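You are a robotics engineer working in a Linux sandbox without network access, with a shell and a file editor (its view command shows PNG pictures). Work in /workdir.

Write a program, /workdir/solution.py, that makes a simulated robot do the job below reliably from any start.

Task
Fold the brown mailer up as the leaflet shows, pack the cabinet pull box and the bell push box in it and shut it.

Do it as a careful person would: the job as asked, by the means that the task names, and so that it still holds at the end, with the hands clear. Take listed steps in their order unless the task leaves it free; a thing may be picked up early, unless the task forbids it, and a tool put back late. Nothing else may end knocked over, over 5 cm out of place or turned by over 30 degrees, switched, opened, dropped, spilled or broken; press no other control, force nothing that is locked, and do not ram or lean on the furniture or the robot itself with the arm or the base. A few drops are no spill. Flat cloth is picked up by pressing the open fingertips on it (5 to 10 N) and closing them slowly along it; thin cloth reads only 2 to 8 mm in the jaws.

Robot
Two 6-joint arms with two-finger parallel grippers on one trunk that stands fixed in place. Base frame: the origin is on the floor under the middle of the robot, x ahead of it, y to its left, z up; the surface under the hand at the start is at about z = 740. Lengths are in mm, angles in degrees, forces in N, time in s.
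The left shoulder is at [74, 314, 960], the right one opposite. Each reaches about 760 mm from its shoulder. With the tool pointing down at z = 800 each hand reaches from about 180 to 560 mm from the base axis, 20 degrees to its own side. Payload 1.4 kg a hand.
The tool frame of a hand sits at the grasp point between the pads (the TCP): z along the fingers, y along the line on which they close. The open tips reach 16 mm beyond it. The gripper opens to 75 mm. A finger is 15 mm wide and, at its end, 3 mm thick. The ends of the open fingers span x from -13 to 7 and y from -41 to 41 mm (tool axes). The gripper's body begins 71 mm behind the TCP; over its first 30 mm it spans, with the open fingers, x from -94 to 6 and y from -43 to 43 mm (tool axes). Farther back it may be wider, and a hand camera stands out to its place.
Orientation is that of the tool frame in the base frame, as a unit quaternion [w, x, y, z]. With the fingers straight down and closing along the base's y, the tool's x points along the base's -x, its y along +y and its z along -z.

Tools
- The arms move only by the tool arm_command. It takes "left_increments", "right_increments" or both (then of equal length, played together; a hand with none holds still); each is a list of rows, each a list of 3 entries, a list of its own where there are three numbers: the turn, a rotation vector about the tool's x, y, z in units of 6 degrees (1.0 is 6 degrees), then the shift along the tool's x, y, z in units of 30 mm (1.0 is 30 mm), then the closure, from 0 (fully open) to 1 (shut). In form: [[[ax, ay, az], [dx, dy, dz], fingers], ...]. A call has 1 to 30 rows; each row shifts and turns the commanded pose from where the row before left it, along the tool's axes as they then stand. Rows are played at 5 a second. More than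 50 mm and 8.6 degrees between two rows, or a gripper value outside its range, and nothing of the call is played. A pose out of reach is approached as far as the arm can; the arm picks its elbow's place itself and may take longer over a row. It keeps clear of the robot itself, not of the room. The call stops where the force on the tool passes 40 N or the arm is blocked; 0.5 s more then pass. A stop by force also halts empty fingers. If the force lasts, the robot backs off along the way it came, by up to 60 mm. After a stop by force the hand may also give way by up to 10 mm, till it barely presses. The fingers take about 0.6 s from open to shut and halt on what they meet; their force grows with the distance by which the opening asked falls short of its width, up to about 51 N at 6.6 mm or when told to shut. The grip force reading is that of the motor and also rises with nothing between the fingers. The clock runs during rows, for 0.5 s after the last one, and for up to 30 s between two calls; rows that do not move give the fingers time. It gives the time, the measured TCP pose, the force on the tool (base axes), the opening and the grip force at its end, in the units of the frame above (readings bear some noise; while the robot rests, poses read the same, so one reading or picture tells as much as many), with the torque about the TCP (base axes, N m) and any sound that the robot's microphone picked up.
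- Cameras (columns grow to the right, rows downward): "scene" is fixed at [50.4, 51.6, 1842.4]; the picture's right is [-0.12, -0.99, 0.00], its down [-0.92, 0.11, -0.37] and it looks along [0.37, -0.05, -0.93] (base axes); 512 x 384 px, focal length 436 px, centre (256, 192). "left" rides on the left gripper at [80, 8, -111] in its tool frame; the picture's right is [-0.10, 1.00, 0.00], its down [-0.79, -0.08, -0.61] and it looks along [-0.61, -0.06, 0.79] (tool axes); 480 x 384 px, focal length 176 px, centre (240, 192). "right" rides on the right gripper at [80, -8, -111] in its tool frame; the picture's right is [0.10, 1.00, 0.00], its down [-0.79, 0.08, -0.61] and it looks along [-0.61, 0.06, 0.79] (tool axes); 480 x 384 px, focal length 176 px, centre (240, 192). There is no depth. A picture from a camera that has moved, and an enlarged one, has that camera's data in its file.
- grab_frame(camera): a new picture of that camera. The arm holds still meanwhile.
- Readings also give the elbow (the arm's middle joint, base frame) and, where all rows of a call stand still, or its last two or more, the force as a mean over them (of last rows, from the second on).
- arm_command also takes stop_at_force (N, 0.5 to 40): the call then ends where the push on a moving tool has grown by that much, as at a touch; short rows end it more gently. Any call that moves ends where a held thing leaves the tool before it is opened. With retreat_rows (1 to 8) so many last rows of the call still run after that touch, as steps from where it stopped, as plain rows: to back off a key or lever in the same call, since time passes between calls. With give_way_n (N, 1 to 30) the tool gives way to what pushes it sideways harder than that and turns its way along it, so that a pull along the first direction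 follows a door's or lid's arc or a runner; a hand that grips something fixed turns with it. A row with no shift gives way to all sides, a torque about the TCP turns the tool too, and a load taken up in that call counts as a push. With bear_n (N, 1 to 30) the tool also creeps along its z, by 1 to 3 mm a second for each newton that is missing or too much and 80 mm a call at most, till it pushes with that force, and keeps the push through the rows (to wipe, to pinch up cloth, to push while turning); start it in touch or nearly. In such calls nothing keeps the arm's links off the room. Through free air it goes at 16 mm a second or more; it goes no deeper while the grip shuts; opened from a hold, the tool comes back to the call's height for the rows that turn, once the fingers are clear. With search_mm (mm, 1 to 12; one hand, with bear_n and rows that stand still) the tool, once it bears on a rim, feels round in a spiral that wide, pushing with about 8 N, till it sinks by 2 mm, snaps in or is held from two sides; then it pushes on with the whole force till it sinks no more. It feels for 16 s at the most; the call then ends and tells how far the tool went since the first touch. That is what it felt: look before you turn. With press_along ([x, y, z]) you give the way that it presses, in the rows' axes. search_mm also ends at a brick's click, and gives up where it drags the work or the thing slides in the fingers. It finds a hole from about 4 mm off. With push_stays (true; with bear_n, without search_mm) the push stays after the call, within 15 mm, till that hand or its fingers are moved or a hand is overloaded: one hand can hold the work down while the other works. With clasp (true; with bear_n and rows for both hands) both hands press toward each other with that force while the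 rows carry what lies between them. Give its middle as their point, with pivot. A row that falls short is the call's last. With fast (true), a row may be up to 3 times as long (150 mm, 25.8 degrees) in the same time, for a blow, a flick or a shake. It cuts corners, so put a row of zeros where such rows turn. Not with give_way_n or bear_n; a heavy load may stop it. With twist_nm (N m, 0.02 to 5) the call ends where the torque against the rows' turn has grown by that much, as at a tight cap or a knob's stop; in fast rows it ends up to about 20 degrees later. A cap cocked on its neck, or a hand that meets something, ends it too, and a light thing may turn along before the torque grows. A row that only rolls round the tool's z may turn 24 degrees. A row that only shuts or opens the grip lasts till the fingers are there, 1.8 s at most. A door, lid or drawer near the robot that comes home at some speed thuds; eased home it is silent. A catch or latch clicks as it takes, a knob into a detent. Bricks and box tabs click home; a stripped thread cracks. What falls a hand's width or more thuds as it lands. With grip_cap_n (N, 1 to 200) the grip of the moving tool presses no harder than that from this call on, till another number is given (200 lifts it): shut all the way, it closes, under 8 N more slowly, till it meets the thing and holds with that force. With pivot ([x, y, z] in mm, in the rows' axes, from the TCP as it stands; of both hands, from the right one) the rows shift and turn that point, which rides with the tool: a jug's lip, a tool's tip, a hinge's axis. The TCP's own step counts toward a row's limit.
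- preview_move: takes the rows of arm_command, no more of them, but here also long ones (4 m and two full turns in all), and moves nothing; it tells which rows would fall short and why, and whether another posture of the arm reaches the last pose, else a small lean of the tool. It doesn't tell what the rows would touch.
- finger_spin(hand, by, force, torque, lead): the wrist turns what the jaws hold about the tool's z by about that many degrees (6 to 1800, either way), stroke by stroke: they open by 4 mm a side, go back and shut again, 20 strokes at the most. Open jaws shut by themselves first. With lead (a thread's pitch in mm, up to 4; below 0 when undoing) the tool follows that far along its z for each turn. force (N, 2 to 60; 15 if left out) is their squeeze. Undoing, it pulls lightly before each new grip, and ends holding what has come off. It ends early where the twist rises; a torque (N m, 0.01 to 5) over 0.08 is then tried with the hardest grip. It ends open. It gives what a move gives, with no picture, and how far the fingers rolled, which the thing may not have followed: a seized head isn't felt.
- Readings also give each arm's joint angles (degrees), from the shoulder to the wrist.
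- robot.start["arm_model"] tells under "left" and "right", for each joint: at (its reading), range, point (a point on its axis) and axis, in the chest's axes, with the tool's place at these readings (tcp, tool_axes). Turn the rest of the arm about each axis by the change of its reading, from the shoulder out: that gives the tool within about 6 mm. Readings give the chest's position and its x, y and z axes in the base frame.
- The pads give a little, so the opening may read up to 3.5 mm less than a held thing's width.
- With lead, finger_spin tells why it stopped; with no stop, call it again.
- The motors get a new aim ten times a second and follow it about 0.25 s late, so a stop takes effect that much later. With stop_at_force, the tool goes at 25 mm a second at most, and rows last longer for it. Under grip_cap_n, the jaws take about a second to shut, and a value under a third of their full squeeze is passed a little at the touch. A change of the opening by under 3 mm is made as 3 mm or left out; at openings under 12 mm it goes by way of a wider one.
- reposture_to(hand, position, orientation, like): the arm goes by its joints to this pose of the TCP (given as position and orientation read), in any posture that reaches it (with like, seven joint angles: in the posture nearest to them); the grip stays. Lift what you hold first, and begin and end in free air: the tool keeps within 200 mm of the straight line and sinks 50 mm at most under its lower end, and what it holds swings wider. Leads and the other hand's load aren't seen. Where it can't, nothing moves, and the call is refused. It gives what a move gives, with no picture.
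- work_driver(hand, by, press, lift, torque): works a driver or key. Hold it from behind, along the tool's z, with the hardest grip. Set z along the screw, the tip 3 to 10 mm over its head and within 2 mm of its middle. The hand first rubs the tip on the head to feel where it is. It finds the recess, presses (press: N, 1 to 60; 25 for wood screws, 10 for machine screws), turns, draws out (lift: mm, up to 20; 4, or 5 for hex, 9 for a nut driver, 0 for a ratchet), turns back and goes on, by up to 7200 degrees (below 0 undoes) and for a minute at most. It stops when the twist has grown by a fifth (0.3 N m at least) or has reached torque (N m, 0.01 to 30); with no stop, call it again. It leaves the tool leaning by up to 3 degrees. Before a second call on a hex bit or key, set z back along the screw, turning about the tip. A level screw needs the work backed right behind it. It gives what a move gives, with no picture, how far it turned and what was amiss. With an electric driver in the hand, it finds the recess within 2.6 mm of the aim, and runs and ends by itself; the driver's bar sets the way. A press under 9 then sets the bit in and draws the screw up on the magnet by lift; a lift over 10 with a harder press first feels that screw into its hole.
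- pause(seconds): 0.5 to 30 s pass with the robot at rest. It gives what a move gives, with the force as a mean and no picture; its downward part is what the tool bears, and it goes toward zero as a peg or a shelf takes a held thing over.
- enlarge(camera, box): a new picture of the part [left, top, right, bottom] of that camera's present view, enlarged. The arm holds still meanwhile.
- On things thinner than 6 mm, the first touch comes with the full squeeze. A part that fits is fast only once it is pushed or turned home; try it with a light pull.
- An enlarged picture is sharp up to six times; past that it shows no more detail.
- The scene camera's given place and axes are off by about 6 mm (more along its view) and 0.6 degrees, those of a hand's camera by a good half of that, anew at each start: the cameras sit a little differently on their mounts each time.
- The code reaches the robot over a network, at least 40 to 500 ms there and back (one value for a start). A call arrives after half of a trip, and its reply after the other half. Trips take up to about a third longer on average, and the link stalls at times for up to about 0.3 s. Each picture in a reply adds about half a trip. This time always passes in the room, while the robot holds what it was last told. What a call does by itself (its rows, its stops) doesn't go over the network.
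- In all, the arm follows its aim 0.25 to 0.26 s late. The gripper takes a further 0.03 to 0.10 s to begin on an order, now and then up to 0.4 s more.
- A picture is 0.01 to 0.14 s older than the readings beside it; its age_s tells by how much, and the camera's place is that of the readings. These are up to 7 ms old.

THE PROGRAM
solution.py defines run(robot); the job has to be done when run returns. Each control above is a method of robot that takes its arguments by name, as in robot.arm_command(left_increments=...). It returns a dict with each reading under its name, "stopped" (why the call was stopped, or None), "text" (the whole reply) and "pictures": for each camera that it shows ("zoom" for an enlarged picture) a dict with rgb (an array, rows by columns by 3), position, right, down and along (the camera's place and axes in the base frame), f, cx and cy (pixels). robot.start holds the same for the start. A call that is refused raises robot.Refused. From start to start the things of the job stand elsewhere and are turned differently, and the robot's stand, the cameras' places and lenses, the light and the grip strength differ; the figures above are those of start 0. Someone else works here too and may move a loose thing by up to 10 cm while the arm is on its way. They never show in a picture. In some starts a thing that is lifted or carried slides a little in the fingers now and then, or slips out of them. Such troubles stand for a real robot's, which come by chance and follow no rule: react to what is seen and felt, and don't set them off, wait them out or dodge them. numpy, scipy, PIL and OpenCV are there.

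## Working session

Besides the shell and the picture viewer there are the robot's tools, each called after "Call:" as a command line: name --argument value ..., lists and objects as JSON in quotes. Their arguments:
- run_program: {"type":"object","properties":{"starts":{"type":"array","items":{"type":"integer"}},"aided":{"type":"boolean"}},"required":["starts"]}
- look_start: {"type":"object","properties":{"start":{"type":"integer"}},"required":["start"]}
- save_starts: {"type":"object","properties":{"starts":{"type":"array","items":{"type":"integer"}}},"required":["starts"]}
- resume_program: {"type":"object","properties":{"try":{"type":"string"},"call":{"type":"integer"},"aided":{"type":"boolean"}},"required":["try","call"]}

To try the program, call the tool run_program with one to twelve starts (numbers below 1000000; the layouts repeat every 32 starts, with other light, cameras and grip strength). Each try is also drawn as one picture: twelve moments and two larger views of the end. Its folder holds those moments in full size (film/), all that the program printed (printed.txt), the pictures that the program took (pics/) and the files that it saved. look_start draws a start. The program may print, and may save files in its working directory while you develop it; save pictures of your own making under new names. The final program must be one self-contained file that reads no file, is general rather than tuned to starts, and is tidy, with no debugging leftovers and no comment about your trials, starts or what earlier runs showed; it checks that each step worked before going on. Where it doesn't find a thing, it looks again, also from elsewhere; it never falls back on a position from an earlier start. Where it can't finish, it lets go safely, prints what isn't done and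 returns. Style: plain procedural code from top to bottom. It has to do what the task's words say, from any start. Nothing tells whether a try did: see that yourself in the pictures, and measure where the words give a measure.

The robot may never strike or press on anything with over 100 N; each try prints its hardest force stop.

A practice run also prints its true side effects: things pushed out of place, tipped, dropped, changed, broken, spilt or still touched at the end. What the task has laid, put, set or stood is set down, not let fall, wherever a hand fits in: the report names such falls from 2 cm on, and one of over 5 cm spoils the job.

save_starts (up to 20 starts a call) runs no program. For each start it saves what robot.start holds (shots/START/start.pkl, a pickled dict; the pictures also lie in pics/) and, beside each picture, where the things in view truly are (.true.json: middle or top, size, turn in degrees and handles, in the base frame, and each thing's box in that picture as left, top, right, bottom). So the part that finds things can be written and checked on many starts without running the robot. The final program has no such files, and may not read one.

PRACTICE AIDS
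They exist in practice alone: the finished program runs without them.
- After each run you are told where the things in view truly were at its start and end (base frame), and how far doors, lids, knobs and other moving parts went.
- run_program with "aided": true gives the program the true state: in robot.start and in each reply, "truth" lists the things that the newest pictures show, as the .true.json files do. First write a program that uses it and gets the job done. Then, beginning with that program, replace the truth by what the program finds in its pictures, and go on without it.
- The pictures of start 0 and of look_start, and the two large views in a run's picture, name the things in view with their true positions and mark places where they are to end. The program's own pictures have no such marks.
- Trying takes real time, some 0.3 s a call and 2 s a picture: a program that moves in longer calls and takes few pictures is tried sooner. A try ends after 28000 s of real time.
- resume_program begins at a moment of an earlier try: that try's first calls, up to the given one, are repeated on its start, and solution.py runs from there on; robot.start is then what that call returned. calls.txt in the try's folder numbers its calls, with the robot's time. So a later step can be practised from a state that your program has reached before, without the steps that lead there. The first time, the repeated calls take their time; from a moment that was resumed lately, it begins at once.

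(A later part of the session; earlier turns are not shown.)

```bash
cd /workdir/dev; sed -n 335,556p job.py
```

```text
    bear = lambda share: heel * [1, share * SIDE[hand], 1]
    approach(hand, place(-3, 60), 1 - gap / 75)
    move({hand: place(-3, 5)}, step=15, rest=2)
    settle(hand)
    arms[hand]['tip'] = bear(0)
    move({hand: place(-3, -1)}, step=3)
    move({hand: place(-3, -2)}, push={hand: -8 * UP}, rest=1)
    show(hand, 'touch')
    arms[hand]['tip'] = bear(0.4)
    move({hand: place(-3, -3)}, push={hand: -18 * UP}, rest=1)
    move({hand: aim(hand)}, grip=1, rest=6, grip_cap_n=12)
    show(hand, 'edge')
    arms[hand]['tip'] = bear(1)
    if last[hand + '_finger_gap'] < length - 14:
        raise Hitch(f'the edge of the {panel} was missed')
    move({hand: place(top, -2)}, turn=3, rest=1)
    folds[panel] = 18
    show(hand, 'prised')
    move({hand: aim(hand)}, grip=0, rest=2)
    ease(hand)
    move({hand: place(top / 2, 60)}, step=15)


def slide_under(hand, R, start, end):
    """Sets the shut fingers down beside a bent panel and slides them under its edge."""
    approach(hand, at(hand, R, [*start, 60]), 1, check=False)
    move({hand: at(hand, R, [*start, 6])}, step=15, rest=1)
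    settle(hand)
    move({hand: [at(hand, R, [*start, 1]), at(hand, R, [*end, 1])]}, step=6, rest=1)
    show(hand, 'under')


def raise_front():
    """Pushes the front wall over till it nearly lies on the floor, so that it springs back upright."""
    if folds['front'] < 6:
        return prise('left', 'front', (30, -HALF_Y), (0, -1), 66.2, (1, 0), 20)

    def spot(a, off=5):
        r, x, dip = (np.interp(a, [25, 45, 65, 90, 115, 140], v) for v in (
            [52, 48, 44, 40, 42, 46], [60, 55, 50, 50, 50, 50], [33, 35, 45, 52, 55, 57]))
        c, s = np.cos(np.radians(a)), np.sin(np.radians(a))
        T = at('right', slant(138, dip), [x, -(HALF_Y + r * c + off * s), max(1.5, r * s - off * c)])
        return T, own('right', [0, s, c]) * crease_torque(a) / r
    hold('left', slant(180, 58), 10, 25)
    if folds['front'] < 35:
        slide_under('right', slant(138, 33), (65, -146), (65, -114))
    else:
        approach('right', spot(folds['front'] - 10, 45)[0], 1, check=False)
    for a in (25, 45, 65, 90, 115, 140):
        if a > folds['front']:
            move({'right': spot(a)[0]}, step=8, turn=4, push={'right': spot(a)[1]})
            show('right', a)
    move({'right': at('right', slant(138, 59), [50, -14, 17])}, step=6, push={'right': -15 * UP}, rest=40)
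    show('right', 'pressed')
    move({'right': at('right', slant(138, 56), [50, -45, 46])}, step=10, push={'right': 0 * UP})
    move({'right': [at('right', slant(138, 55), p) for p in ([50, -85, 46], [60, -110, 90])]}, step=15)
    let_go('left')
    folds.update({'front': 88, 'left front ear': -25, 'right front ear': -25})


def wing_grip(a, bend=None, depth=114):
    """The left hand's hold on the lid's wing while the back wall stands at angle a."""
    if bend is None:
        bend = np.interp(a, [0, 30, 60, 90, 115, 145], [30, 25, 15, -5, -22, -36])
    F = panel_frames({'back': a, 'right wing': bend})['right wing']
    heading = np.interp(world['flat'][1, 3], [110, 182], [191, 195])
    return at('left', F[:3, :3] @ slant(heading, 0), apply(F, [depth, 192, 0]))


def raise_back():
    """Takes the lid by its wing and swings it with the back wall far over the floor, so that they stay up."""
    start = folds['back'] * (folds['back'] > 12)
    if not start and folds['left wing'] < 6:
        return prise('left', 'left wing', (87.1, 190), (1, 0), 57.1, (0, -1), 34)
    hold('right', slant(143, 48, 60), 52, -12)
    grip = wing_grip(start, folds['left wing'] if start else None)
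    before = shifted(grip, own('left', [42, 0, 0]))
    approach('left', shifted(before, 60 * UP), 0.62, check=False)
    move({'left': shifted(before, 6 * UP)}, step=15, rest=1)
    settle('left')
    move({'left': [before, grip]}, step=6, rest=1)
    pinch('left', "the lid's wing")
    for a in range(15, 100, 16):
        if a - 8 > start:
            normal = own('left', [0, -np.sin(np.radians(a)), np.cos(np.radians(a))])
            move({'left': [wing_grip(a - 8), wing_grip(a)]}, step=14, turn=4, push={'left': normal * crease_torque(a) / 80})
    show('left', 'upright')
    move({'left': aim('left')}, push={'left': -6 * UP})
    folds['back'] = 90
    let_go('right', 30)
    move({'right': at('right', slant(143, 48, 60), [135, -35, 90])}, step=20)
    swing({'right': rest_pose('right')})
    move({'left': [wing_grip(a) for a in np.arange(102, 149, 6.5)]}, step=10, turn=4, rest=10)
    show('left', 'over')
    move({'left': [wing_grip(a) for a in (135, 120, 105, 90, 78)]}, step=14, turn=4, push={'left': -2 * UP})
    ease('left')
    move({'left': aim('left')}, grip=0.3, rest=2)
    move({'left': wing_grip(78, None, 175)}, step=15)
    folds.update({'back': 70, 'left wing': 0})


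def front_grip(hand, lift=0):
    F = panel_frames({'front': folds['front']})['front']
    return at(hand, F[:3, :3] @ axes([-0.4, 1, 0], x=[1, 0, 0]), apply(F, [55, -HALF_Y - 42 - lift, 0]))


def take_front(hand, goal):
    """Pinches the front wall and slides the mailer by it to the goal."""
    approach(hand, front_grip(hand, 70), 0.45)
    move({hand: front_grip(hand)}, step=15, rest=1)
    settle(hand)
    pinch(hand, 'the front wall')
    start, way = world['M'], []
    if max(apart(start, goal) / np.array([8, 3])) > 1:
        for s in np.linspace(0, 1, 7)[1:]:
            world['M'] = pose(between(start, goal, s)[:3, :3], between(start, goal, s * s)[:3, 3])
            way.append(front_grip(hand))
        move({hand: way}, step=15, turn=4, rest=1)


def lean_front(hand, angle, force=12):
    """Holds the mailer down by its front wall, which stands at the given angle."""
    folds['front'] = angle
    move({hand: aim(hand)}, push={hand: -force * UP})
    move({hand: front_grip(hand)}, step=6, turn=4, rest=1)
    show(hand, 'lean')
    follow(hand, front_grip(hand))
    move({hand: front_grip(hand)})


def follow(hand, grip):
    """Moves the believed place of the mailer by as much as the hand that grips it is off its grip."""
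    world['M'] = shifted(world['M'], (apply(tool_pose(hand), TIP) - apply(grip, TIP)) * [1, 1, 0])


def leave_front(hand):
    ease(hand)
    move({hand: aim(hand)}, grip=0.5, rest=2)
    move({hand: front_grip(hand, 80)}, step=20)


def bring_to(place):
    hand = 'right' if yaw_of(world['M']) > -95 else 'left'
    take_front(hand, world[place])
    leave_front(hand)


def stands_at(place):
    shift, turn = apart(world['M'], world[place])
    return shift < 16 and turn < 4.5


# ---------------------------------------------------------------- ears and sides
def fold_ear(hand, wall):
    """Sweeps an ear round till it lies against its wall, so that it springs back square."""
    sy, turned = 1 if wall == 'back' else -1, 0.7 * (-90 - yaw_of(world[hand]))

    def spot(e, reach=40, up=0, give=0):
        stands = np.interp(e, [-10, 33], [folds[wall], max(folds[wall], 64)]) - give
        F = panel_frames({wall: stands, f'right {wall} ear': e})[f'right {wall} ear']
        R = slant(*(np.interp(e, [40, 130], v) for v in ([160, 120 + turned], [45, 50], [90, 107]))) if sy > 0 else \
            slant(np.interp(e, [-20, 40], [170, 150]) + turned, 60, np.interp(e, [-20, 60], [55, 90]))
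        return at(hand, R, apply(F, [94.9 + reach, sy * (HALF_Y + 30), -5]) + up * UP), own(hand, F[:3, 2])
    first = min(30, folds[f'{hand} {wall} ear']) - 25
    approach(hand, shifted(spot(first, 75 if sy > 0 else 45, 30)[0], (0 if sy > 0 else 50) * UP), 1, check=False)
    move({hand: spot(first)[0]}, step=15)
    show(hand, 'behind')
    for e in range(33 * int(first > -5), 166, 33):
        move({hand: [spot(e - 16)[0], spot(e)[0]]}, step=10, turn=5, push={hand: spot(e)[1] * crease_torque(e, 60) / 40})
        show(hand, f'ear {e}')
    move({hand: spot(175, give=8 * (sy > 0))[0]}, step=5, rest=10)
    show(hand, wall + ' ear')
    move({hand: [spot(130)[0], spot(100)[0], spot(70)[0]]}, step=12, push={hand: 0 * UP})
    move({hand: spot(70, 40, 70)[0]}, step=20)
    folds[f'{hand} {wall} ear'] = 92


def open_ears(hand):
    return [wall for wall in ('back', 'front') if folds[f'{hand} {wall} ear'] < 80]


def fold_ears(hand):
    holder, walls = OTHER[hand], open_ears(hand)
    take_front(holder, world[hand])
    lean_front(holder, 74)
    for wall in walls:
        fold_ear(hand, wall)
    swing({hand: rest_pose(hand)})
    lean_front(holder, 92)
    leave_front(holder)


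def prise_side(hand):
    if not stands_at('left'):
        return bring_to('left')
    prise(hand, hand + ' inner', (172, 0), (1, 0), 63.8, (0, -1), 18 if folds['back'] < 78 else 30)


def side_lifted(hand):
    """Whether there is room for the fingers under the side's edge."""
    return apply(panel_frames(folds)[hand + ' inner'], [236 * SIDE[hand], 0, 0])[2] > 7


def side_home(hand):
    return folds[hand + ' outer'] > 82 and folds[hand + ' top'] + folds[hand + ' inner'] > 160


def hold_back_ear(hand):
    """Takes a back ear between the fingers and presses it down, which stands the back wall upright."""
    def grip(wall, ear, up=0):
        F = panel_frames({'back': wall, 'right back ear': ear})['right back ear']
        R = F[:3, :3] @ panel_frames({'back': 90, 'right back ear': 90})['right back ear'][:3, :3].T
        return at(hand, R @ slant(90, 42, 0), apply(F, [94.9 + 38, HALF_Y + 30, 0]) + up * UP)
    wall, ear = folds['back'], folds[hand + ' back ear']
    approach(hand, grip(wall, ear, 70), 0.5)
    move({hand: grip(wall, ear)}, step=15, rest=1)
    settle(hand)
    pinch(hand, 'the ear')
    move({hand: aim(hand)}, push={hand: -5 * UP})
    move({hand: grip(91, 90)}, step=4, turn=3, push={hand: -15 * UP}, rest=2)
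    show(hand, 'upright')
    folds.update({'back': 90, hand + ' back ear': 90})
```

```bash
cd /workdir/dev; cat base.py model.py arm.py
```

```text
import numpy as np
import cv2
from scipy.optimize import least_squares
from scipy.spatial.distance import cdist
from scipy.spatial.transform import Rotation

HANDS = ('left', 'right')
SIDE = {'left': -1, 'right': 1}          # sign of X in the mailer frame
OTHER = {'left': 'right', 'right': 'left'}
UP = np.array([0.0, 0.0, 1.0])
TABLE = 740.0


# ---------------------------------------------------------------- geometry
def unit(v):
    v = np.asarray(v, float)
    return v / np.linalg.norm(v)


def pose(R, p):
    T = np.eye(4)
    T[:3, :3], T[:3, 3] = R, p
    return T


def inv(T):
    return pose(T[:3, :3].T, -T[:3, :3].T @ T[:3, 3])


def rot(axis, degrees):
    x, y, z = unit(axis)
    K = np.array([[0, -z, y], [z, 0, -x], [-y, x, 0]])
    a = np.radians(degrees)
    return np.eye(3) + np.sin(a) * K + (1 - np.cos(a)) * K @ K


def rotvec(R):
    return np.degrees(Rotation.from_matrix(R).as_rotvec())


def twist(d):
    """Pose from a shift (mm) and a rotation vector (degrees)."""
    return pose(Rotation.from_rotvec(np.radians(d[3:])).as_matrix(), d[:3])


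def apply(T, points):
    return np.asarray(points, float) @ T[:3, :3].T + T[:3, 3]


def shifted(T, v):
    return pose(T[:3, :3], T[:3, 3] + v)


def axes(z, x=None, y=None):
    """Orientation with the given z, and x or y as near as can be to the one given."""
    z = unit(z)
    if x is not None:
        y = np.cross(z, x)
    x = unit(np.cross(y, z))
    return np.column_stack([x, np.cross(z, x), z])


def between(A, B, s):
    turn = Rotation.from_rotvec(np.radians(rotvec(A[:3, :3].T @ B[:3, :3])) * s).as_matrix()
    return pose(A[:3, :3] @ turn, A[:3, 3] + s * (B[:3, 3] - A[:3, 3]))


def apart(A, B):
    return np.linalg.norm(B[:3, 3] - A[:3, 3]), np.linalg.norm(rotvec(A[:3, :3].T @ B[:3, :3]))


def table_pose(x, y, yaw, z=TABLE + 1.5):
    return pose(rot(UP, yaw), [x, y, z])


def yaw_of(T):
    return np.degrees(np.arctan2(T[1, 0], T[0, 0]))


def nudged(T, x, y, yaw):
    return pose(rot(UP, yaw) @ T[:3, :3], T[:3, 3] + [x, y, 0])


def grid(*ranges):
    return np.stack(np.meshgrid(*ranges, indexing='ij'), -1).reshape(-1, len(ranges)).astype(float)

# ---------------------------------------------------------------- the mailer's shape
# Mailer frame: origin in the middle of the floor (mid thickness), X along its length,
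# Y toward the lid, Z up.  Outlines are given for the flat blank.
CARD = 3.0
HALF_X, HALF_Y, WALL = 98.2, 61.5, 66.8


def mirrored(points, sx=1, sy=1):
    return [(sx * x, sy * y) for x, y in points]


def make_panels():
    """name -> (parent, point on the hinge, hinge axis, outline); positive angles fold up."""
    ear = [(94.9, 64.2), (148, 64.6), (151.6, 68), (151.6, 110), (126.7, 123.8), (94.9, 125.8)]
    wing = [(87.1, 130.2), (100, 133.5), (113, 141), (129, 158), (144.2, 181.3), (144.2, 220.2), (87.1, 240.5)]
    corner = [(59.1 + 23 * np.cos(a), 284.8 + 23 * np.sin(a)) for a in np.radians([0, 22, 45, 68, 90])]
    notch = [(10.5 * np.cos(a), -127.7 + 10.5 * np.sin(a)) for a in np.radians([180, 135, 90, 45, 0])]
    flap = [(82.1, 247.6)] + corner
    panels = {
        'floor': (None, (0, 0), (1, 0), [(-HALF_X, -HALF_Y), (HALF_X, -HALF_Y), (HALF_X, HALF_Y), (-HALF_X, HALF_Y)]),
        'front': ('floor', (0, -HALF_Y), (-1, 0), [(-94.9, -127.7)] + notch + [(94.9, -127.7), (94.9, -HALF_Y), (-94.9, -HALF_Y)]),
        'back': ('floor', (0, HALF_Y), (1, 0), [(-94.9, HALF_Y), (94.9, HALF_Y), (94.9, 128.3), (-94.9, 128.3)]),
        'lid': ('back', (0, 128.3), (1, 0), [(-87.1, 128.3), (87.1, 128.3), (87.1, 247.6), (-87.1, 247.6)]),
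        'flap': ('lid', (0, 247.6), (1, 0), flap + mirrored(flap, -1)[::-1]),
    }
    for side, s in (('left', -1), ('right', 1)):
        for name, parent, x, outline in (
                ('front ear', 'front', 94.9, mirrored(ear, 1, -1)[::-1]),
                ('back ear', 'back', 94.9, ear),
                ('wing', 'lid', 87.1, wing),
                ('outer', 'floor', HALF_X, [(HALF_X, -62.3), (165.2, -62.3), (165.2, 62.3), (HALF_X, 62.3)]),
                ('top', side + ' outer', 165.2, [(165.2, -59), (172, -58.7), (172, 58.7), (165.2, 59)]),
                ('inner', side + ' top', 172, [(172, -58.7), (235.8, -55.5), (235.8, 55.5), (172, 58.7)])):
            panels[side + ' ' + name] = (parent, (s * x, 0), (0, -s), mirrored(outline, s)[::s])
    return {k: (p, np.array([*at, 0.0]), np.array([*ax, 0.0]), np.array(o, float)) for k, (p, at, ax, o) in panels.items()}


PANELS = make_panels()
HINGES = [k for k in PANELS if k != 'floor']


def panel_frames(angles):
    """Pose of each panel in the mailer frame; it maps flat coordinates to folded ones."""
    frames = {'floor': np.eye(4)}
    for name in HINGES:
        parent, at, axis, _ = PANELS[name]
        R = rot(axis, angles.get(name, 0.0))
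        frames[name] = frames[parent] @ pose(R, at - R @ at)
    return frames


def make_cover():
    """Panel number at each square millimetre of the flat blank, -1 beside it."""
    cover = np.full((640, 640), -1, np.int32)
    for k, panel in enumerate(PANELS.values()):
        cv2.fillPoly(cover, [np.round((panel[3] + 320) * 8).astype(np.int32)], k, shift=3)
    return cover


def make_rim(spacing=5.0):
    """Points along the edges of all panels: panel number, flat place, outward normal."""
    rim = []
    for k, (_, _, _, outline) in enumerate(PANELS.values()):
        for a, b in zip(outline, np.roll(outline, -1, 0)):
            n = int(np.linalg.norm(b - a) / spacing)
            x, y = unit(b - a)
            rim += [[k, *(a + s * (b - a)), 0, y, -x, 0] for s in (np.arange(n) + 0.5) / max(n, 1)]
    rim = np.array(rim)
    return rim[:, 0].astype(int), rim[:, 1:4], rim[:, 4:7]


def carried_by(hinge, panel):
    return panel is not None and (panel == hinge or carried_by(hinge, PANELS[panel][0]))


COVER = make_cover()
RIM_PANEL, RIM_AT, RIM_OUT = make_rim()
CARRIES = np.array([[carried_by(hinge, panel) for hinge in HINGES] for panel in PANELS])


def panel_poses(M, angles):
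    return M @ np.array(list(panel_frames(angles).values()))


def placed(poses, panel, points):
    """Flat points, each on its own panel, where the panels' poses put them."""
    return np.einsum('nij,nj->ni', poses[panel, :3, :3], points) + poses[panel, :3, 3]


def surface(angles, spacing=22):
    """Points spread over the card, in the mailer frame."""
    y, x = np.nonzero(COVER[::spacing, ::spacing] >= 0)
    flat = np.c_[x, y, 0 * x] * spacing - [320, 320, 0]
    return placed(panel_poses(np.eye(4), angles), COVER[y * spacing, x * spacing], flat)


def first_hit(poses, eye, points):
    """The panel that each ray from the eye through a point meets first (-1 for none), and how far along it."""
    R, origin = poses[:, :3, :3], poses[:, :3, 3]
    start = np.einsum('kji,kj->ki', R, eye - origin)[:, None]
    ray = (points - eye) @ R
    far = -start[..., 2] / (ray[..., 2] + 1e-9)
    x, y = (np.clip(start[..., i] + far * ray[..., i] + 320.5, 0, 639).astype(int) for i in (0, 1))
    far[(COVER[y, x] != np.arange(len(poses))[:, None]) | (far < 0)] = np.inf
    nearest = far.min(0)
    return np.where(np.isfinite(nearest), far.argmin(0), -1), nearest


# ---------------------------------------------------------------- arms
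JOINTS = [0, 1, 3, 4, 5, 6]                       # the third listed joint is a dummy
LAG = np.array([0.3, 1.0, 0.8, 0.65, 0.7, 0.6])   # degrees by which friction keeps a joint behind
STIFF = np.radians([80, 80, 80, 10, 10, 10]) * 1000   # N mm per degree
BACKLASH = np.array([0, 0, 0, 0.24, 0.17, 0.15])
TIP = np.array([1.5, 0.0, 15.0])                  # end of the shut fingers, tool frame
robot = None
last = {}                                         # newest readings
sounds = []
arms = {}


class Hitch(Exception):
    """A step went amiss; it is tried again after a new look."""


class Unfinished(Exception):
    """A step can't be done."""


def forward(hand, q):
    """Tool pose, joint axes and joint points for the joint angles q."""
    arm = arms[hand]
    T, ax, pt = np.eye(4), [], []
    for a, p, turn in zip(arm['axis'], arm['point'], q - arm['at']):
        ax.append(T[:3, :3] @ a)
        pt.append(T[:3, :3] @ p + T[:3, 3])
        R = rot(a, turn)
        T = T @ pose(R, p - R @ p)
    return T @ arm['tool'], np.array(ax), np.array(pt)


def inverse(hand, T, q, limits=True):
    """Joint angles near q for the tool pose T, and by how much (mm) they miss it."""
    q = np.array(q, float)
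    low, high = arms[hand]['range'].T
    for _ in range(40):
        P, ax, pt = forward(hand, q)
        e = np.r_[T[:3, 3] - P[:3, 3], 2.6 * rotvec(T[:3, :3] @ P[:3, :3].T)]
        if np.linalg.norm(e) < 0.02:
            break
        J = np.vstack([np.cross(ax, P[:3, 3] - pt).T, 149 * ax.T])
        step = np.degrees(np.linalg.solve(J.T @ J + 20 * np.eye(6), J.T @ e))
        q += step * min(1, 25 / np.abs(step).max())
        if limits:
            q = np.clip(q, low, high)
    return q, np.linalg.norm(e)


def read_pose(hand):
    w, x, y, z = last[hand + '_orientation']
    return pose(Rotation.from_quat([x, y, z, w]).as_matrix(), last[hand + '_position'])


def read_joints(hand):
    return inverse(hand, read_pose(hand), np.array(last[hand + '_joint angles'])[JOINTS], False)[0]


def joint_error(hand, q, offset=None):
    """True minus read joint angles: the zero offsets, and the play taken up by the hand's weight."""
    T, ax, pt = forward(hand, q)
    weight = np.cross(T[:3, :3] @ [-35, 0, -90] + T[:3, 3] - pt, [0, 0, -0.007])
    play = BACKLASH * np.tanh((weight * ax).sum(1) / 0.1)
    return (arms[hand]['offset'] if offset is None else offset) + play


def tool_pose(hand):
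    """Where the tool truly is."""
    q = read_joints(hand)
    return forward(hand, q + joint_error(hand, q))[0]


def given_pose(pic):
    R = np.column_stack([pic['right'], pic['down'], pic['along']])
    return pose(Rotation.from_matrix(R).as_matrix(), pic['position'])


def picture(camera, box=None):
    if box is None:
        return robot.grab_frame(camera=camera)['pictures'][camera]
    return robot.enlarge(camera=camera, box=box)['pictures']['zoom']


def connect(the_robot):
    global robot
    robot = the_robot
    last.update(robot.start)
    chest = np.array(last['chest position'])
    for hand in HANDS:
        m = robot.start['arm_model'][hand]
        arms[hand] = {k: np.array(m[k], float)[JOINTS] for k in ('axis', 'point', 'at', 'range')}
        arm = arms[hand]
        arm['axis'] /= np.linalg.norm(arm['axis'], axis=1, keepdims=True)
        arm['point'] += chest
        arm['tool'] = pose(Rotation.from_matrix(np.array(m['tool_axes']).T).as_matrix(), m['tcp'] + chest)
        arm.update(offset=np.zeros(6), mount=np.zeros(6), grip=0.0, trim=np.zeros(6), way=np.zeros(6),
                   lean=np.zeros(6), push=np.zeros(3), tip=TIP, load=np.zeros((0, 4)))
        arm.update(sent=read_pose(hand), q=read_joints(hand), camera=inv(read_pose(hand)) @ given_pose(last['pictures'][hand]))


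def aim(hand):
    """The true pose that the hand was last sent to."""
    q = arms[hand]['q']
    return forward(hand, q + joint_error(hand, q))[0]


def row_to(hand, q):
    """Command that takes the hand to the read joint angles q, leading each joint by its friction."""
    arm = arms[hand]
    T, ax, pt = forward(hand, q)
    lean = np.cross(ax, apply(T, arm['tip']) - pt) @ arm['push'] / STIFF
    arm['way'] = np.clip(arm['way'] + (q + lean - arm['q'] - arm['lean']) / 0.25, -1, 1)
    arm.update(q=q, lean=lean)
    return forward(hand, q + lean + LAG * arm['way'] + arm['trim'])[0], float(np.clip(arm['grip'], 0, 1))


def send(commands, again=True, **options):
    """Plays (pose, closure) commands as rows; raises Hitch where a hand meets something or loses its load."""
    rows = {hand: [] for hand in commands}
    for step in zip(*commands.values()):
        gaps = np.array([apart(arms[hand]['sent'], T) for hand, (T, _) in zip(commands, step)]).max(0)
        n = 1 + int(max(gaps[0] / 48, gaps[1] / 8.3))
        for hand, (T, grip) in zip(commands, step):
            for left in range(n, 0, -1):
                D = inv(arms[hand]['sent']) @ between(arms[hand]['sent'], T, 1 / left)
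                arms[hand]['sent'] = arms[hand]['sent'] @ D
                rows[hand].append([(rotvec(D[:3, :3]) / 6).tolist(), (D[:3, 3] / 30).tolist(), grip])
            arms[hand]['sent'] = T
    for i in range(0, len(next(iter(rows.values()))), 30):
        reply = robot.arm_command(**{h + '_increments': r[i:i + 30] for h, r in rows.items()}, **options)
        last.update(reply)
        sounds.append(reply.get('heard') or '')
        remarks(reply)
        if reply['stopped']:
            if again and 'left the tool' in reply['stopped'] and not any(len(arms[h]['load']) for h in HANDS):
                for hand in HANDS:
                    stay(hand)
                return send({h: [row_to(h, arms[h]['q'])] * 3 for h in HANDS}, False, **options)
            for hand in HANDS:
                relax(hand)
            raise Hitch(reply['stopped'])
        if 'out of reach' in reply['text']:
            for hand in rows:
                relax(hand)
            return


def stay(hand):
    """Makes the place where the hand is its commanded one."""
    arms[hand]['sent'] = read_pose(hand)
    try:
        last.update(robot.reposture_to(hand=hand, position=last[hand + '_position'], orientation=last[hand + '_orientation']))
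    except robot.Refused as why:
        print('The', hand, 'hand keeps its command:', why)


def relax(hand):
    arms[hand].update(q=read_joints(hand), trim=np.zeros(6), way=np.zeros(6), lean=np.zeros(6), push=np.zeros(3))
    stay(hand)


def move(paths, step=30.0, turn=6.0, grip=None, rest=0, push=None, gap=None, **options):
    """Takes hands along true poses (hand -> pose or list of poses), in rows of at most step mm."""
    paths = {h: [p] if isinstance(p, np.ndarray) else list(p) for h, p in paths.items()}
    rows = {h: [] for h in paths}
    now = {h: aim(h) for h in paths}
    if grip is not None:
        for h in paths:
            arms[h]['grip'] = grip
    for goals in zip(*paths.values()):
        gaps = np.array([apart(now[h], T) for h, T in zip(paths, goals)]).max(0)
        more = {h: (push or {}).get(h, arms[h]['push']) - arms[h]['push'] for h in paths}
        n = max(1, int(np.ceil(max(gaps[0] / step, gaps[1] / turn, max(map(np.linalg.norm, more.values())) / 3))))
        for h, T in zip(paths, goals):
            for k in range(1, n + 1):
                if gap is not None:
                    arms[h]['grip'] += (1 - gap / 75 - arms[h]['grip']) / (n + 1 - k)
                arms[h]['push'] = arms[h]['push'] + more[h] / n
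                error = joint_error(h, arms[h]['q'])
                q, miss = inverse(h, between(now[h], T, k / n), arms[h]['q'] + error)
                dbg(miss > 2 and k == n, '!! out of reach', h, T[:3, 3].round(), round(miss), q.round())
                rows[h].append(row_to(h, q - joint_error(h, q - error)))
            now[h] = T
    for h in paths:
        rows[h] += [row_to(h, arms[h]['q']) for _ in range(rest)]
    send(rows, **options)


def settle(*hands, within=1.0, tries=4, most=1.5):
    """Trims the command till the hands have truly got to where they were sent."""
    for _ in range(tries):
        rows = {}
        for hand in hands:
            arm = arms[hand]
            if apart(aim(hand), tool_pose(hand))[0] > within:
                miss = arm['q'] - read_joints(hand)
                off = np.abs(miss) > 0.12
                back = off & (np.sign(miss) * arm['way'] < 0.9)
                arm['way'] = np.where(off, np.sign(miss), arm['way'])
                arm['trim'] = np.clip(arm['trim'] + np.where(off & ~back, miss, 0), -most, most)
                rows[hand] = [row_to(hand, arm['q']) for _ in range(2)]
        if not rows:
            break
        send(rows)


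def posture(hand, T):
    """Joint angles for the tool pose T from the arm's nominal measures, and the degrees left to the nearest limit."""
    s = SIDE[hand]
    wrist = T[:3, :3] @ [-44.3, 0, -166] + T[:3, 3] - [60, -300 * s, 960]
    yaw = np.degrees(np.arctan2(wrist[1], wrist[0]))
    R = rot(UP, -yaw) @ T[:3, :3]
    pitch = np.degrees(np.arctan2(R[0, 2], R[2, 2]))
    pitch += 360 * (pitch < -60)
    out = np.hypot(*wrist[:2]) - 20 - 74 * np.sin(np.radians(pitch))
    up = wrist[2] - 74 * np.cos(np.radians(pitch))
    span = np.hypot(out, up)
    bend = np.arccos(np.clip((span ** 2 - 264 ** 2 - 252.3 ** 2) / (2 * 264 * 252.3), -1, 1))
    shoulder = np.degrees(np.arctan2(out, up) - np.arctan2(252.3 * np.sin(bend), 264 + 252.3 * np.cos(bend)))
    elbow = np.degrees(bend) + 13.76
    q = np.array([s * yaw, shoulder, elbow, pitch - shoulder - elbow,
                  90 - s * np.degrees(np.arcsin(R[1, 2])), s * np.degrees(np.arctan2(R[1, 0], R[1, 1]))])
    low, high = arms[hand]['range'].T
    return q, min((q - low).min(), (high - q).min(), (512 - span) / 2)
```

```bash
cd /workdir; cat dev/clear.py dev/dbg.py dev/e25.py b.sh d.sh
```

```text
# ---------------------------------------------------------------- keeping clear
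folds = dict.fromkeys(HINGES, 0.0)                # degrees, as last seen or as a step should have left them
things = {}                                       # name -> (pose, half size)
world = {'M': table_pose(420, 60, -90)}           # the mailer's pose, and the places chosen for it
PLATE = (pose(np.eye(3), [32, 0, 886]), np.array([133, 425, 7]))


def finger_points():
    points = []
    for z in (15, 5, -12, -30, -48, -66):
        wide = np.interp(-z, [-15, 35, 52], [-4, -50, -94])
        thick = np.interp(-z, [-15, 12, 55], [2.5, 6.5, 22])
        points += [(x, y, z) for x in np.linspace(wide, 7, 2 + int((7 - wide) / 25)) for y in (0, thick)]
    return np.array(points)


FINGER = finger_points()
BODY = np.array([(x, y, -81, 12) for x in np.linspace(-82, -6, 5) for y in np.linspace(-31, 31, 4)]
                + [(-44, 0, z, 30) for z in (-112, -135)] + [(-44, 0, -166, 34)]
                + [(x, 0, -118, 14) for x in (-5, 15, 35, 55)] + [(86, y, -118, 21) for y in (-8, 8)], float)


def arm_balls(hand, q, gap):
    """Balls (x, y, z, radius) that stand for the arm at the true joint angles q."""
    T, _, pt = forward(hand, q)
    fingers = np.vstack([(FINGER + [0, gap / 2, 0]) * [1, s, 1] for s in (1, -1)])
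    balls = np.vstack([np.c_[fingers, np.zeros(len(fingers))], BODY, arms[hand]['load']])
    balls = [np.c_[apply(T, balls[:, :3]), balls[:, 3]]]
    wrist = apply(T, [-44.3, 0, -166])
    for a, b, radius in ((pt[1], pt[2], 40), (pt[2], pt[3], 38), (pt[3], wrist, 33), (wrist, wrist + 68 * unit(pt[4] - wrist), 35)):
        line = np.linspace(a, b, 2 + int(np.linalg.norm(b - a) / 30))
        balls.append(np.c_[line, np.full(len(line), radius)])
    return np.vstack(balls)


def gap_to_block(balls, T, half):
    return np.linalg.norm(np.maximum(np.abs(apply(inv(T), balls[:, :3])) - half, 0), axis=1) - balls[:, 3]


def blocks():
    """All that stands on the table, as blocks."""
    found = list(things.values())
    for name, F in panel_frames(folds).items():
        low, high = PANELS[name][3].min(0), PANELS[name][3].max(0)
        found.append((world['M'] @ F @ twist([*(low + high) / 2, 0, 0, 0, 0]), np.r_[(high - low) / 2, CARD / 2]))
    return found


def clearance(hand, joints):
    """Least distance of the arm from the things, the table, the robot's plate and the other arm, for each posture."""
    gap, other = 75 * (1 - arms[hand]['grip']), OTHER[hand]
    balls = np.array([arm_balls(hand, q + arms[hand]['offset'], gap) for q in joints])
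    flat = balls.reshape(-1, 4)
    others = arm_balls(other, arms[other]['q'] + arms[other]['offset'], 75 * (1 - arms[other]['grip']))
    on_base = np.hypot(flat[:, 0] - 70, np.abs(flat[:, 1]) - 300) < 110
    gaps = [gap_to_block(flat, *block) for block in blocks()]
    gaps += [flat[:, 2] - flat[:, 3] - TABLE, gap_to_block(flat, *PLATE) + 999 * on_base,
             (cdist(flat[:, :3], others[:, :3]) - others[:, 3]).min(1) - flat[:, 3]]
    return np.min(gaps, 0).reshape(len(joints), -1).min(1)


def rest_pose(hand):
    return pose(axes([0, 0, -1], x=[-1, 0, 0]), [270, -SIDE[hand] * 380, 950])


def joints_for(hand, T):
    q = inverse(hand, T, posture(hand, T)[0])[0]
    return q - joint_error(hand, q)


def joint_steps(hand, stops):
    """Joint angles along straight legs between the stops, a row's length apart."""
    steps = []
    for a, b in zip(stops, stops[1:]):
        poses = [forward(hand, a + s * (b - a))[0] for s in np.linspace(0, 1, 7)]
        gaps = np.array([apart(A, B) for A, B in zip(poses, poses[1:])]).max(0) * 6
        n = int(np.ceil(max(gaps[0] / 32, gaps[1] / 5.5, 1e-3)))
        steps += [a + k / n * (b - a) for k in range(1, n + 1)]
    return steps


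def route(hand, end):
    """The shortest of a few ways to the joint angles that keeps clear, else the one that keeps clearest."""
    start = arms[hand]['q']
    if np.abs(end - start).max() < 1:
        return [end]

    def detours(q):
        T = forward(hand, q)[0]
        inward = unit([60 - T[0, 3], -300 * SIDE[hand] - T[1, 3], 0])
        outward = np.array([0, -SIDE[hand], 0])
        shifts = (70 * UP, -70 * T[:3, 2], 110 * inward + 40 * UP, 110 * outward + 30 * UP)
        return [[]] + [[inverse(hand, shifted(T, v), q)[0]] for v in shifts if posture(hand, shifted(T, v))[1] > 3]
    ways = [[start] + a + home + b + [end] for a in detours(start) for b in detours(end)
            for home in ([], [joints_for(hand, rest_pose(hand))])]
    ways.sort(key=lambda way: np.linalg.norm(np.diff(way, axis=0), axis=1).sum() + 10 * len(way))
    first, final = clearance(hand, [start, end])
    best = (-np.inf, None)
    for way in ways:
        steps = joint_steps(hand, way)
        k = np.arange(len(steps))
        need = np.minimum(25, np.minimum(first + 4 * k, final + 4 * k[::-1]) - 3)
        spare = (clearance(hand, steps) - need).min()
        best = max(best, (spare, steps), key=lambda b: b[0])
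        if spare > 0:
            break
    dbg(best[0] < -2, '!! route', hand, round(best[0]), round(first), round(final))
    return best[1]


def swing(goals, grip=None, rest=0):
    """Takes hands to true poses in free air, by their joints."""
    for hand in goals if grip is not None else ():
        arms[hand]['grip'] = grip
    ways = {hand: route(hand, joints_for(hand, T)) for hand, T in goals.items()}
    n = max(map(len, ways.values())) + rest
    send({hand: [row_to(hand, q) for q in way + way[-1:] * (n - len(way))] for hand, way in ways.items()})


def reach_for(hand, T, grip, rest=2):
    """Takes one hand to a pose, after the other has made way if it is idle."""
    other = OTHER[hand]
    if arms[other]['grip'] == 0 and apart(aim(other), rest_pose(other))[0] > 30:
        swing({other: rest_pose(other)})
    arms[hand]['tip'] = TIP
    swing({hand: T}, grip=grip, rest=rest)


# ---------------------------------------------------------------- poses about the mailer
FLIP_X, FLIP_Y = np.diag([-1.0, 1, 1, 1]), np.diag([1.0, -1, 1, 1])


def slant(heading, dip, roll=90):
    """Tool pointing toward heading (degrees from X) and down by dip; roll turns the camera up from below."""
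    z = rot(UP, heading) @ rot([0, 1, 0], dip) @ [1, 0, 0]
    below = rot(UP, heading) @ rot([0, 1, 0], dip) @ [0, 0, -1]
    return axes(z, x=rot(z, roll) @ below)


def at(hand, R, point, tip=TIP, frame=None):
    """Pose with the tip at a point of the mailer frame; given for the right hand, mirrored for the left."""
    T = pose(R, np.asarray(point, float) - R @ tip)
    return (world['M'] if frame is None else frame) @ (T if hand == 'right' else FLIP_X @ T @ FLIP_Y)


def own(hand, v):
    """A vector of the right hand's version of the mailer frame, in the base frame."""
    return world['M'][:3, :3] @ (np.asarray(v, float) * [SIDE[hand], 1, 1])


# ---------------------------------------------------------------- development aids
import pickle, time
np.set_printoptions(precision=1, suppress=True, linewidth=200)
LOG = []
USE_TRUTH = False
QUIET = True
TRACE = open('trace.txt', 'w') if 'NO_TRACE' not in globals() else None
KEY = {'wall top': 'top', 'outer wall': 'outer', 'inner wall': 'inner', 'lid wing': 'wing', 'front wall': 'front', 'back wall': 'back', 'tuck flap': 'flap'}
def say(*a):
    print(*a, file=TRACE, flush=True)
def dbg(cond, *a):
    if cond: say('  ', *a)
def short(n):
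    n = n.replace('brown mailer ', '')
    for a, b in KEY.items(): n = n.replace(a, b)
    return n
def true_angles(tr=None):
    return {short(t['name']): t['now'] for t in (tr or last.get('truth') or []) if 'now' in t}
def true_mailer(tr=None):
    m = [t for t in (tr or last.get('truth') or []) if t['name'] == 'brown mailer']
    return '%d,%d,%d,%d,%d' % (*m[0]['centre'], m[0]['yaw'], m[0]['tilt']) if m else ''
ab = lambda k: ''.join(w[0] for w in k.split()).upper() if ' ' in k else k
def astr(A, skip=True):
    return ' '.join(f'{ab(k)}={v:.0f}' for k, v in sorted(A.items()) if abs(v) > 2.5 and not (skip and abs(v - 90) < 3.5))
def tstr():
    return str(true_mailer()) + ' ' + astr(true_angles(), False)
SEEN = {}
def picture(camera, box=None):
    r = robot.enlarge(camera=camera, box=box) if box is not None else robot.grab_frame(camera=camera)
    p = r['pictures']['zoom' if box is not None else camera]
    if 'truth' in r:
        last['truth'] = r['truth']
        if SEEN.get('t') != last['t']: SEEN.clear()
        SEEN.update({t['name']: t for t in r['truth']}, t=last['t'])
    LOG.append(dict(cam=camera, box=box, pic=dict(p, rgb=None), png=cv2.imencode('.jpg', p['rgb'][..., ::-1], [1, 97, cv2.IMWRITE_JPEG_SAMPLING_FACTOR, 0x111111])[1], n=robot.n, folds=dict(folds), world=dict(world), things=dict(things),
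                    state={k: v for k, v in last.items() if k not in ('pictures', 'text', 'arm_model')}, cal={h: (a['offset'], a['mount']) for h, a in arms.items()}))
    return p
def seen():
    return [t for k, t in SEEN.items() if k != 't']
def compare(best, views):
    _, share, M, A = best
    out = f'look #{len(LOG) - len(views)} {share:.2f} {M[0, 3]:.0f},{M[1, 3]:.0f},{yaw_of(M):.0f} {astr(A, False)}'
    if 'brown mailer' in SEEN:
        if world.get('gauge') is None: world['gauge'] = M @ inv(true_M(seen()))
        T = world['gauge'] @ true_M(seen()); TA = true_angles(seen()); d = apart(T, M)
        bad = [f'{ab(k)}:{v:.0f}' for k, v in TA.items() if abs(v - A[k]) > (4 if k.split()[-1] not in ('top', 'inner') else 12)]
        if d[0] > 4 or d[1] > 1.5 or bad: out += f'  ## TRUE {true_mailer(seen())} d={d[0]:.0f} ' + ' '.join(bad)
    say(out)
def gauge():
    world['gauge'] = None
def override():
    if USE_TRUTH and 'brown mailer' in SEEN:
        if apart(world['gauge'] @ true_M(seen()), world['M'])[0] > 8: world['M'] = world['gauge'] @ true_M(seen())
        folds.update({k: v for k, v in true_angles(seen()).items() if abs(v - folds[k]) > 6})
def save():
    pickle.dump(dict(log=LOG, start=START), open('log.pkl', 'wb'))
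def show(h, tag='', tip=(1.5, 0, 15)):
    T = tool_pose(h); A = aim(h); Mi = inv(world['M'])
    want = apply(Mi @ A, tip); tip = apply(Mi @ T, tip); f = lambda v: ','.join(f'{x:.0f}' for x in v)
    say(f"    . {tag} {h[0]} tip={f(tip)} err={f(tip - want)} F={f(last[h + '_ft_force'])} g={last[h + '_finger_gap']:.0f} {true_mailer()} {astr(true_angles())}")
FLATC = {'front': (0, -94.7), 'back': (0, 95.2), 'lid': (0, 188.2), 'flap': (0, 278)}
for _s, _k in (('left', -1), ('right', 1)):
    FLATC.update({_s + ' ' + n: (_k * x, y) for n, x, y in (('front ear', 122.5, -93.7), ('back ear', 122.5, 93.7), ('outer', 132, 0), ('top', 168.9, 0), ('inner', 205.1, 0), ('wing', 112, 189))})
def true_M(tr):
    F = panel_frames({**folds, **true_angles(tr)}); known = true_angles(tr)
    m = [t for t in tr if t['name'] == 'brown mailer'][0]
    A = [[0, 0, 0]]; B = [m['centre']]
    for t in tr:
        n = short(t['name'])
        if n in FLATC and PANELS[n][0] in ('floor', *known):
            A.append(apply(F[n], [*FLATC[n], 0])); B.append(t['centre'])
    A = np.array(A, float); B = np.array(B, float)
    f = lambda x: np.r_[(apply(table_pose(*x), A) - B)[:, :2].ravel(), (x[2] - m['yaw']) * 1.0]
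    return table_pose(*least_squares(f, [*m['centre'][:2], m['yaw']], loss='soft_l1').x)
def remarks(reply):
    for line in reply['text'].split('\n'):
        if not line.startswith(('t:', 'left_', 'right_', 'chest', 'truth', 'stops so far')) and 'joints allow' not in line and line.strip():
            say('  >>', line[:200])
def where():
    for t in seen():
        if t['name'] in ITEMS:
            t = dict(t, centre=apply(world['gauge'] if world.get('gauge') is not None else np.eye(4), t['centre']).round()); P = things.get(t['name'], [np.eye(4)])[0]
            say('   ', t['name'][:4], 'true', t['centre'], t['yaw'], t.get('tilt'), 'in box', apply(inv(world['M']), t['centre']).round(), 'err', (P[:3, 3] - t['centre']).round(), round((yaw_of(P) - t['yaw'] + 90) % 180 - 90))

RESUME = None
class Counter:
    """Counts the calls, so that a checkpoint knows its call number."""
    def __init__(s, r, n=0): s.r = r; s.n = n; s.start = r.start; s.Refused = getattr(r, 'Refused', Exception); s.dry = hasattr(r, 'T') and isinstance(r.T, dict)
    def __getattr__(s, k):
        def f(*a, **kw):
            s.n += 1
            return getattr(s.r, k)(*a, **kw)
        return f
STOP = ()
def mark(name):
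    if name.startswith(STOP): raise Unfinished('stop at ' + name)
    pickle.dump(dict(n=robot.n, arms=arms, last={k: v for k, v in last.items() if k != 'pictures'}, world=world, folds=folds, things=things, colour=table_colour, start=START, name=name), open(f'mark_{robot.n}.pkl', 'wb'))
    say(f'[{name} @{robot.n} t={last["t"]:.0f} cpu={time.process_time():.0f}]')
def begin(r):
    global robot, START
    if RESUME is None:
        START = dict(r.start, pictures={k: dict(p, rgb=None) for k, p in r.start['pictures'].items()})
        connect(Counter(r)); return None
    import base64
    S = min((pickle.loads(base64.b64decode(x)) for x in RESUME), key=lambda S: abs(S['last']['t'] - r.start['t']) + sum(np.abs(np.array(S['last'][h + '_position']) - r.start[h + '_position']).sum() for h in HANDS)); robot = Counter(r, S['n']); START = robot.start = S['start']
    arms.update(S['arms']); last.update(S['last']); world.update(S['world']); folds.update(S['folds']); things.update(S['things']); table_colour.update(S['colour'])
    if robot.dry: r.resume(S)
    return S
def run(r):
    begin(r)
    try:
        do_job(); say('DONE'); print('DONE')
    except Unfinished as why:
        say('UNFINISHED', why); print('UNFINISHED', why)
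    finally:
        save()
USE_TRUTH = True
#!/bin/bash
# b.sh "stop prefixes, comma separated" [run:call ...]
cd /workdir/dev; cat base.py model.py arm.py clear.py sight.py job.py dbg.py e25.py > ../solution.py
python3 - "$@" >> ../solution.py <<'P'
import sys,base64,glob
a=sys.argv[1:]
if a and a[0]: print('STOP =',tuple(a[0].split(',')))
if a[1:]: print('RESUME =',[base64.b64encode(open(sorted(glob.glob('/workdir/runs/'+x.split(':')[0]+'*'))[-1]+'/mark_'+x.split(':')[1]+'.pkl','rb').read()).decode() for x in a[1:]])
P
python3 -m py_compile ../solution.py
#!/bin/bash
f(){ python3 dry.py $1 -v 2>&1 | grep -v "'ease'\|^\[ [a-fl-z]\|shut_lid'\] {'[lr]:\(lid\|flap\)\|clamp_wing.*wing': -\?[012]}\|^DONE\|right front ear': 0}" > /tmp/d$1.txt; }
export -f f; echo $@ | tr ' ' '\n' | xargs -P2 -I{} bash -c 'f {}'
for s in $@; do echo "== $s"; cat /tmp/d$s.txt; done
```

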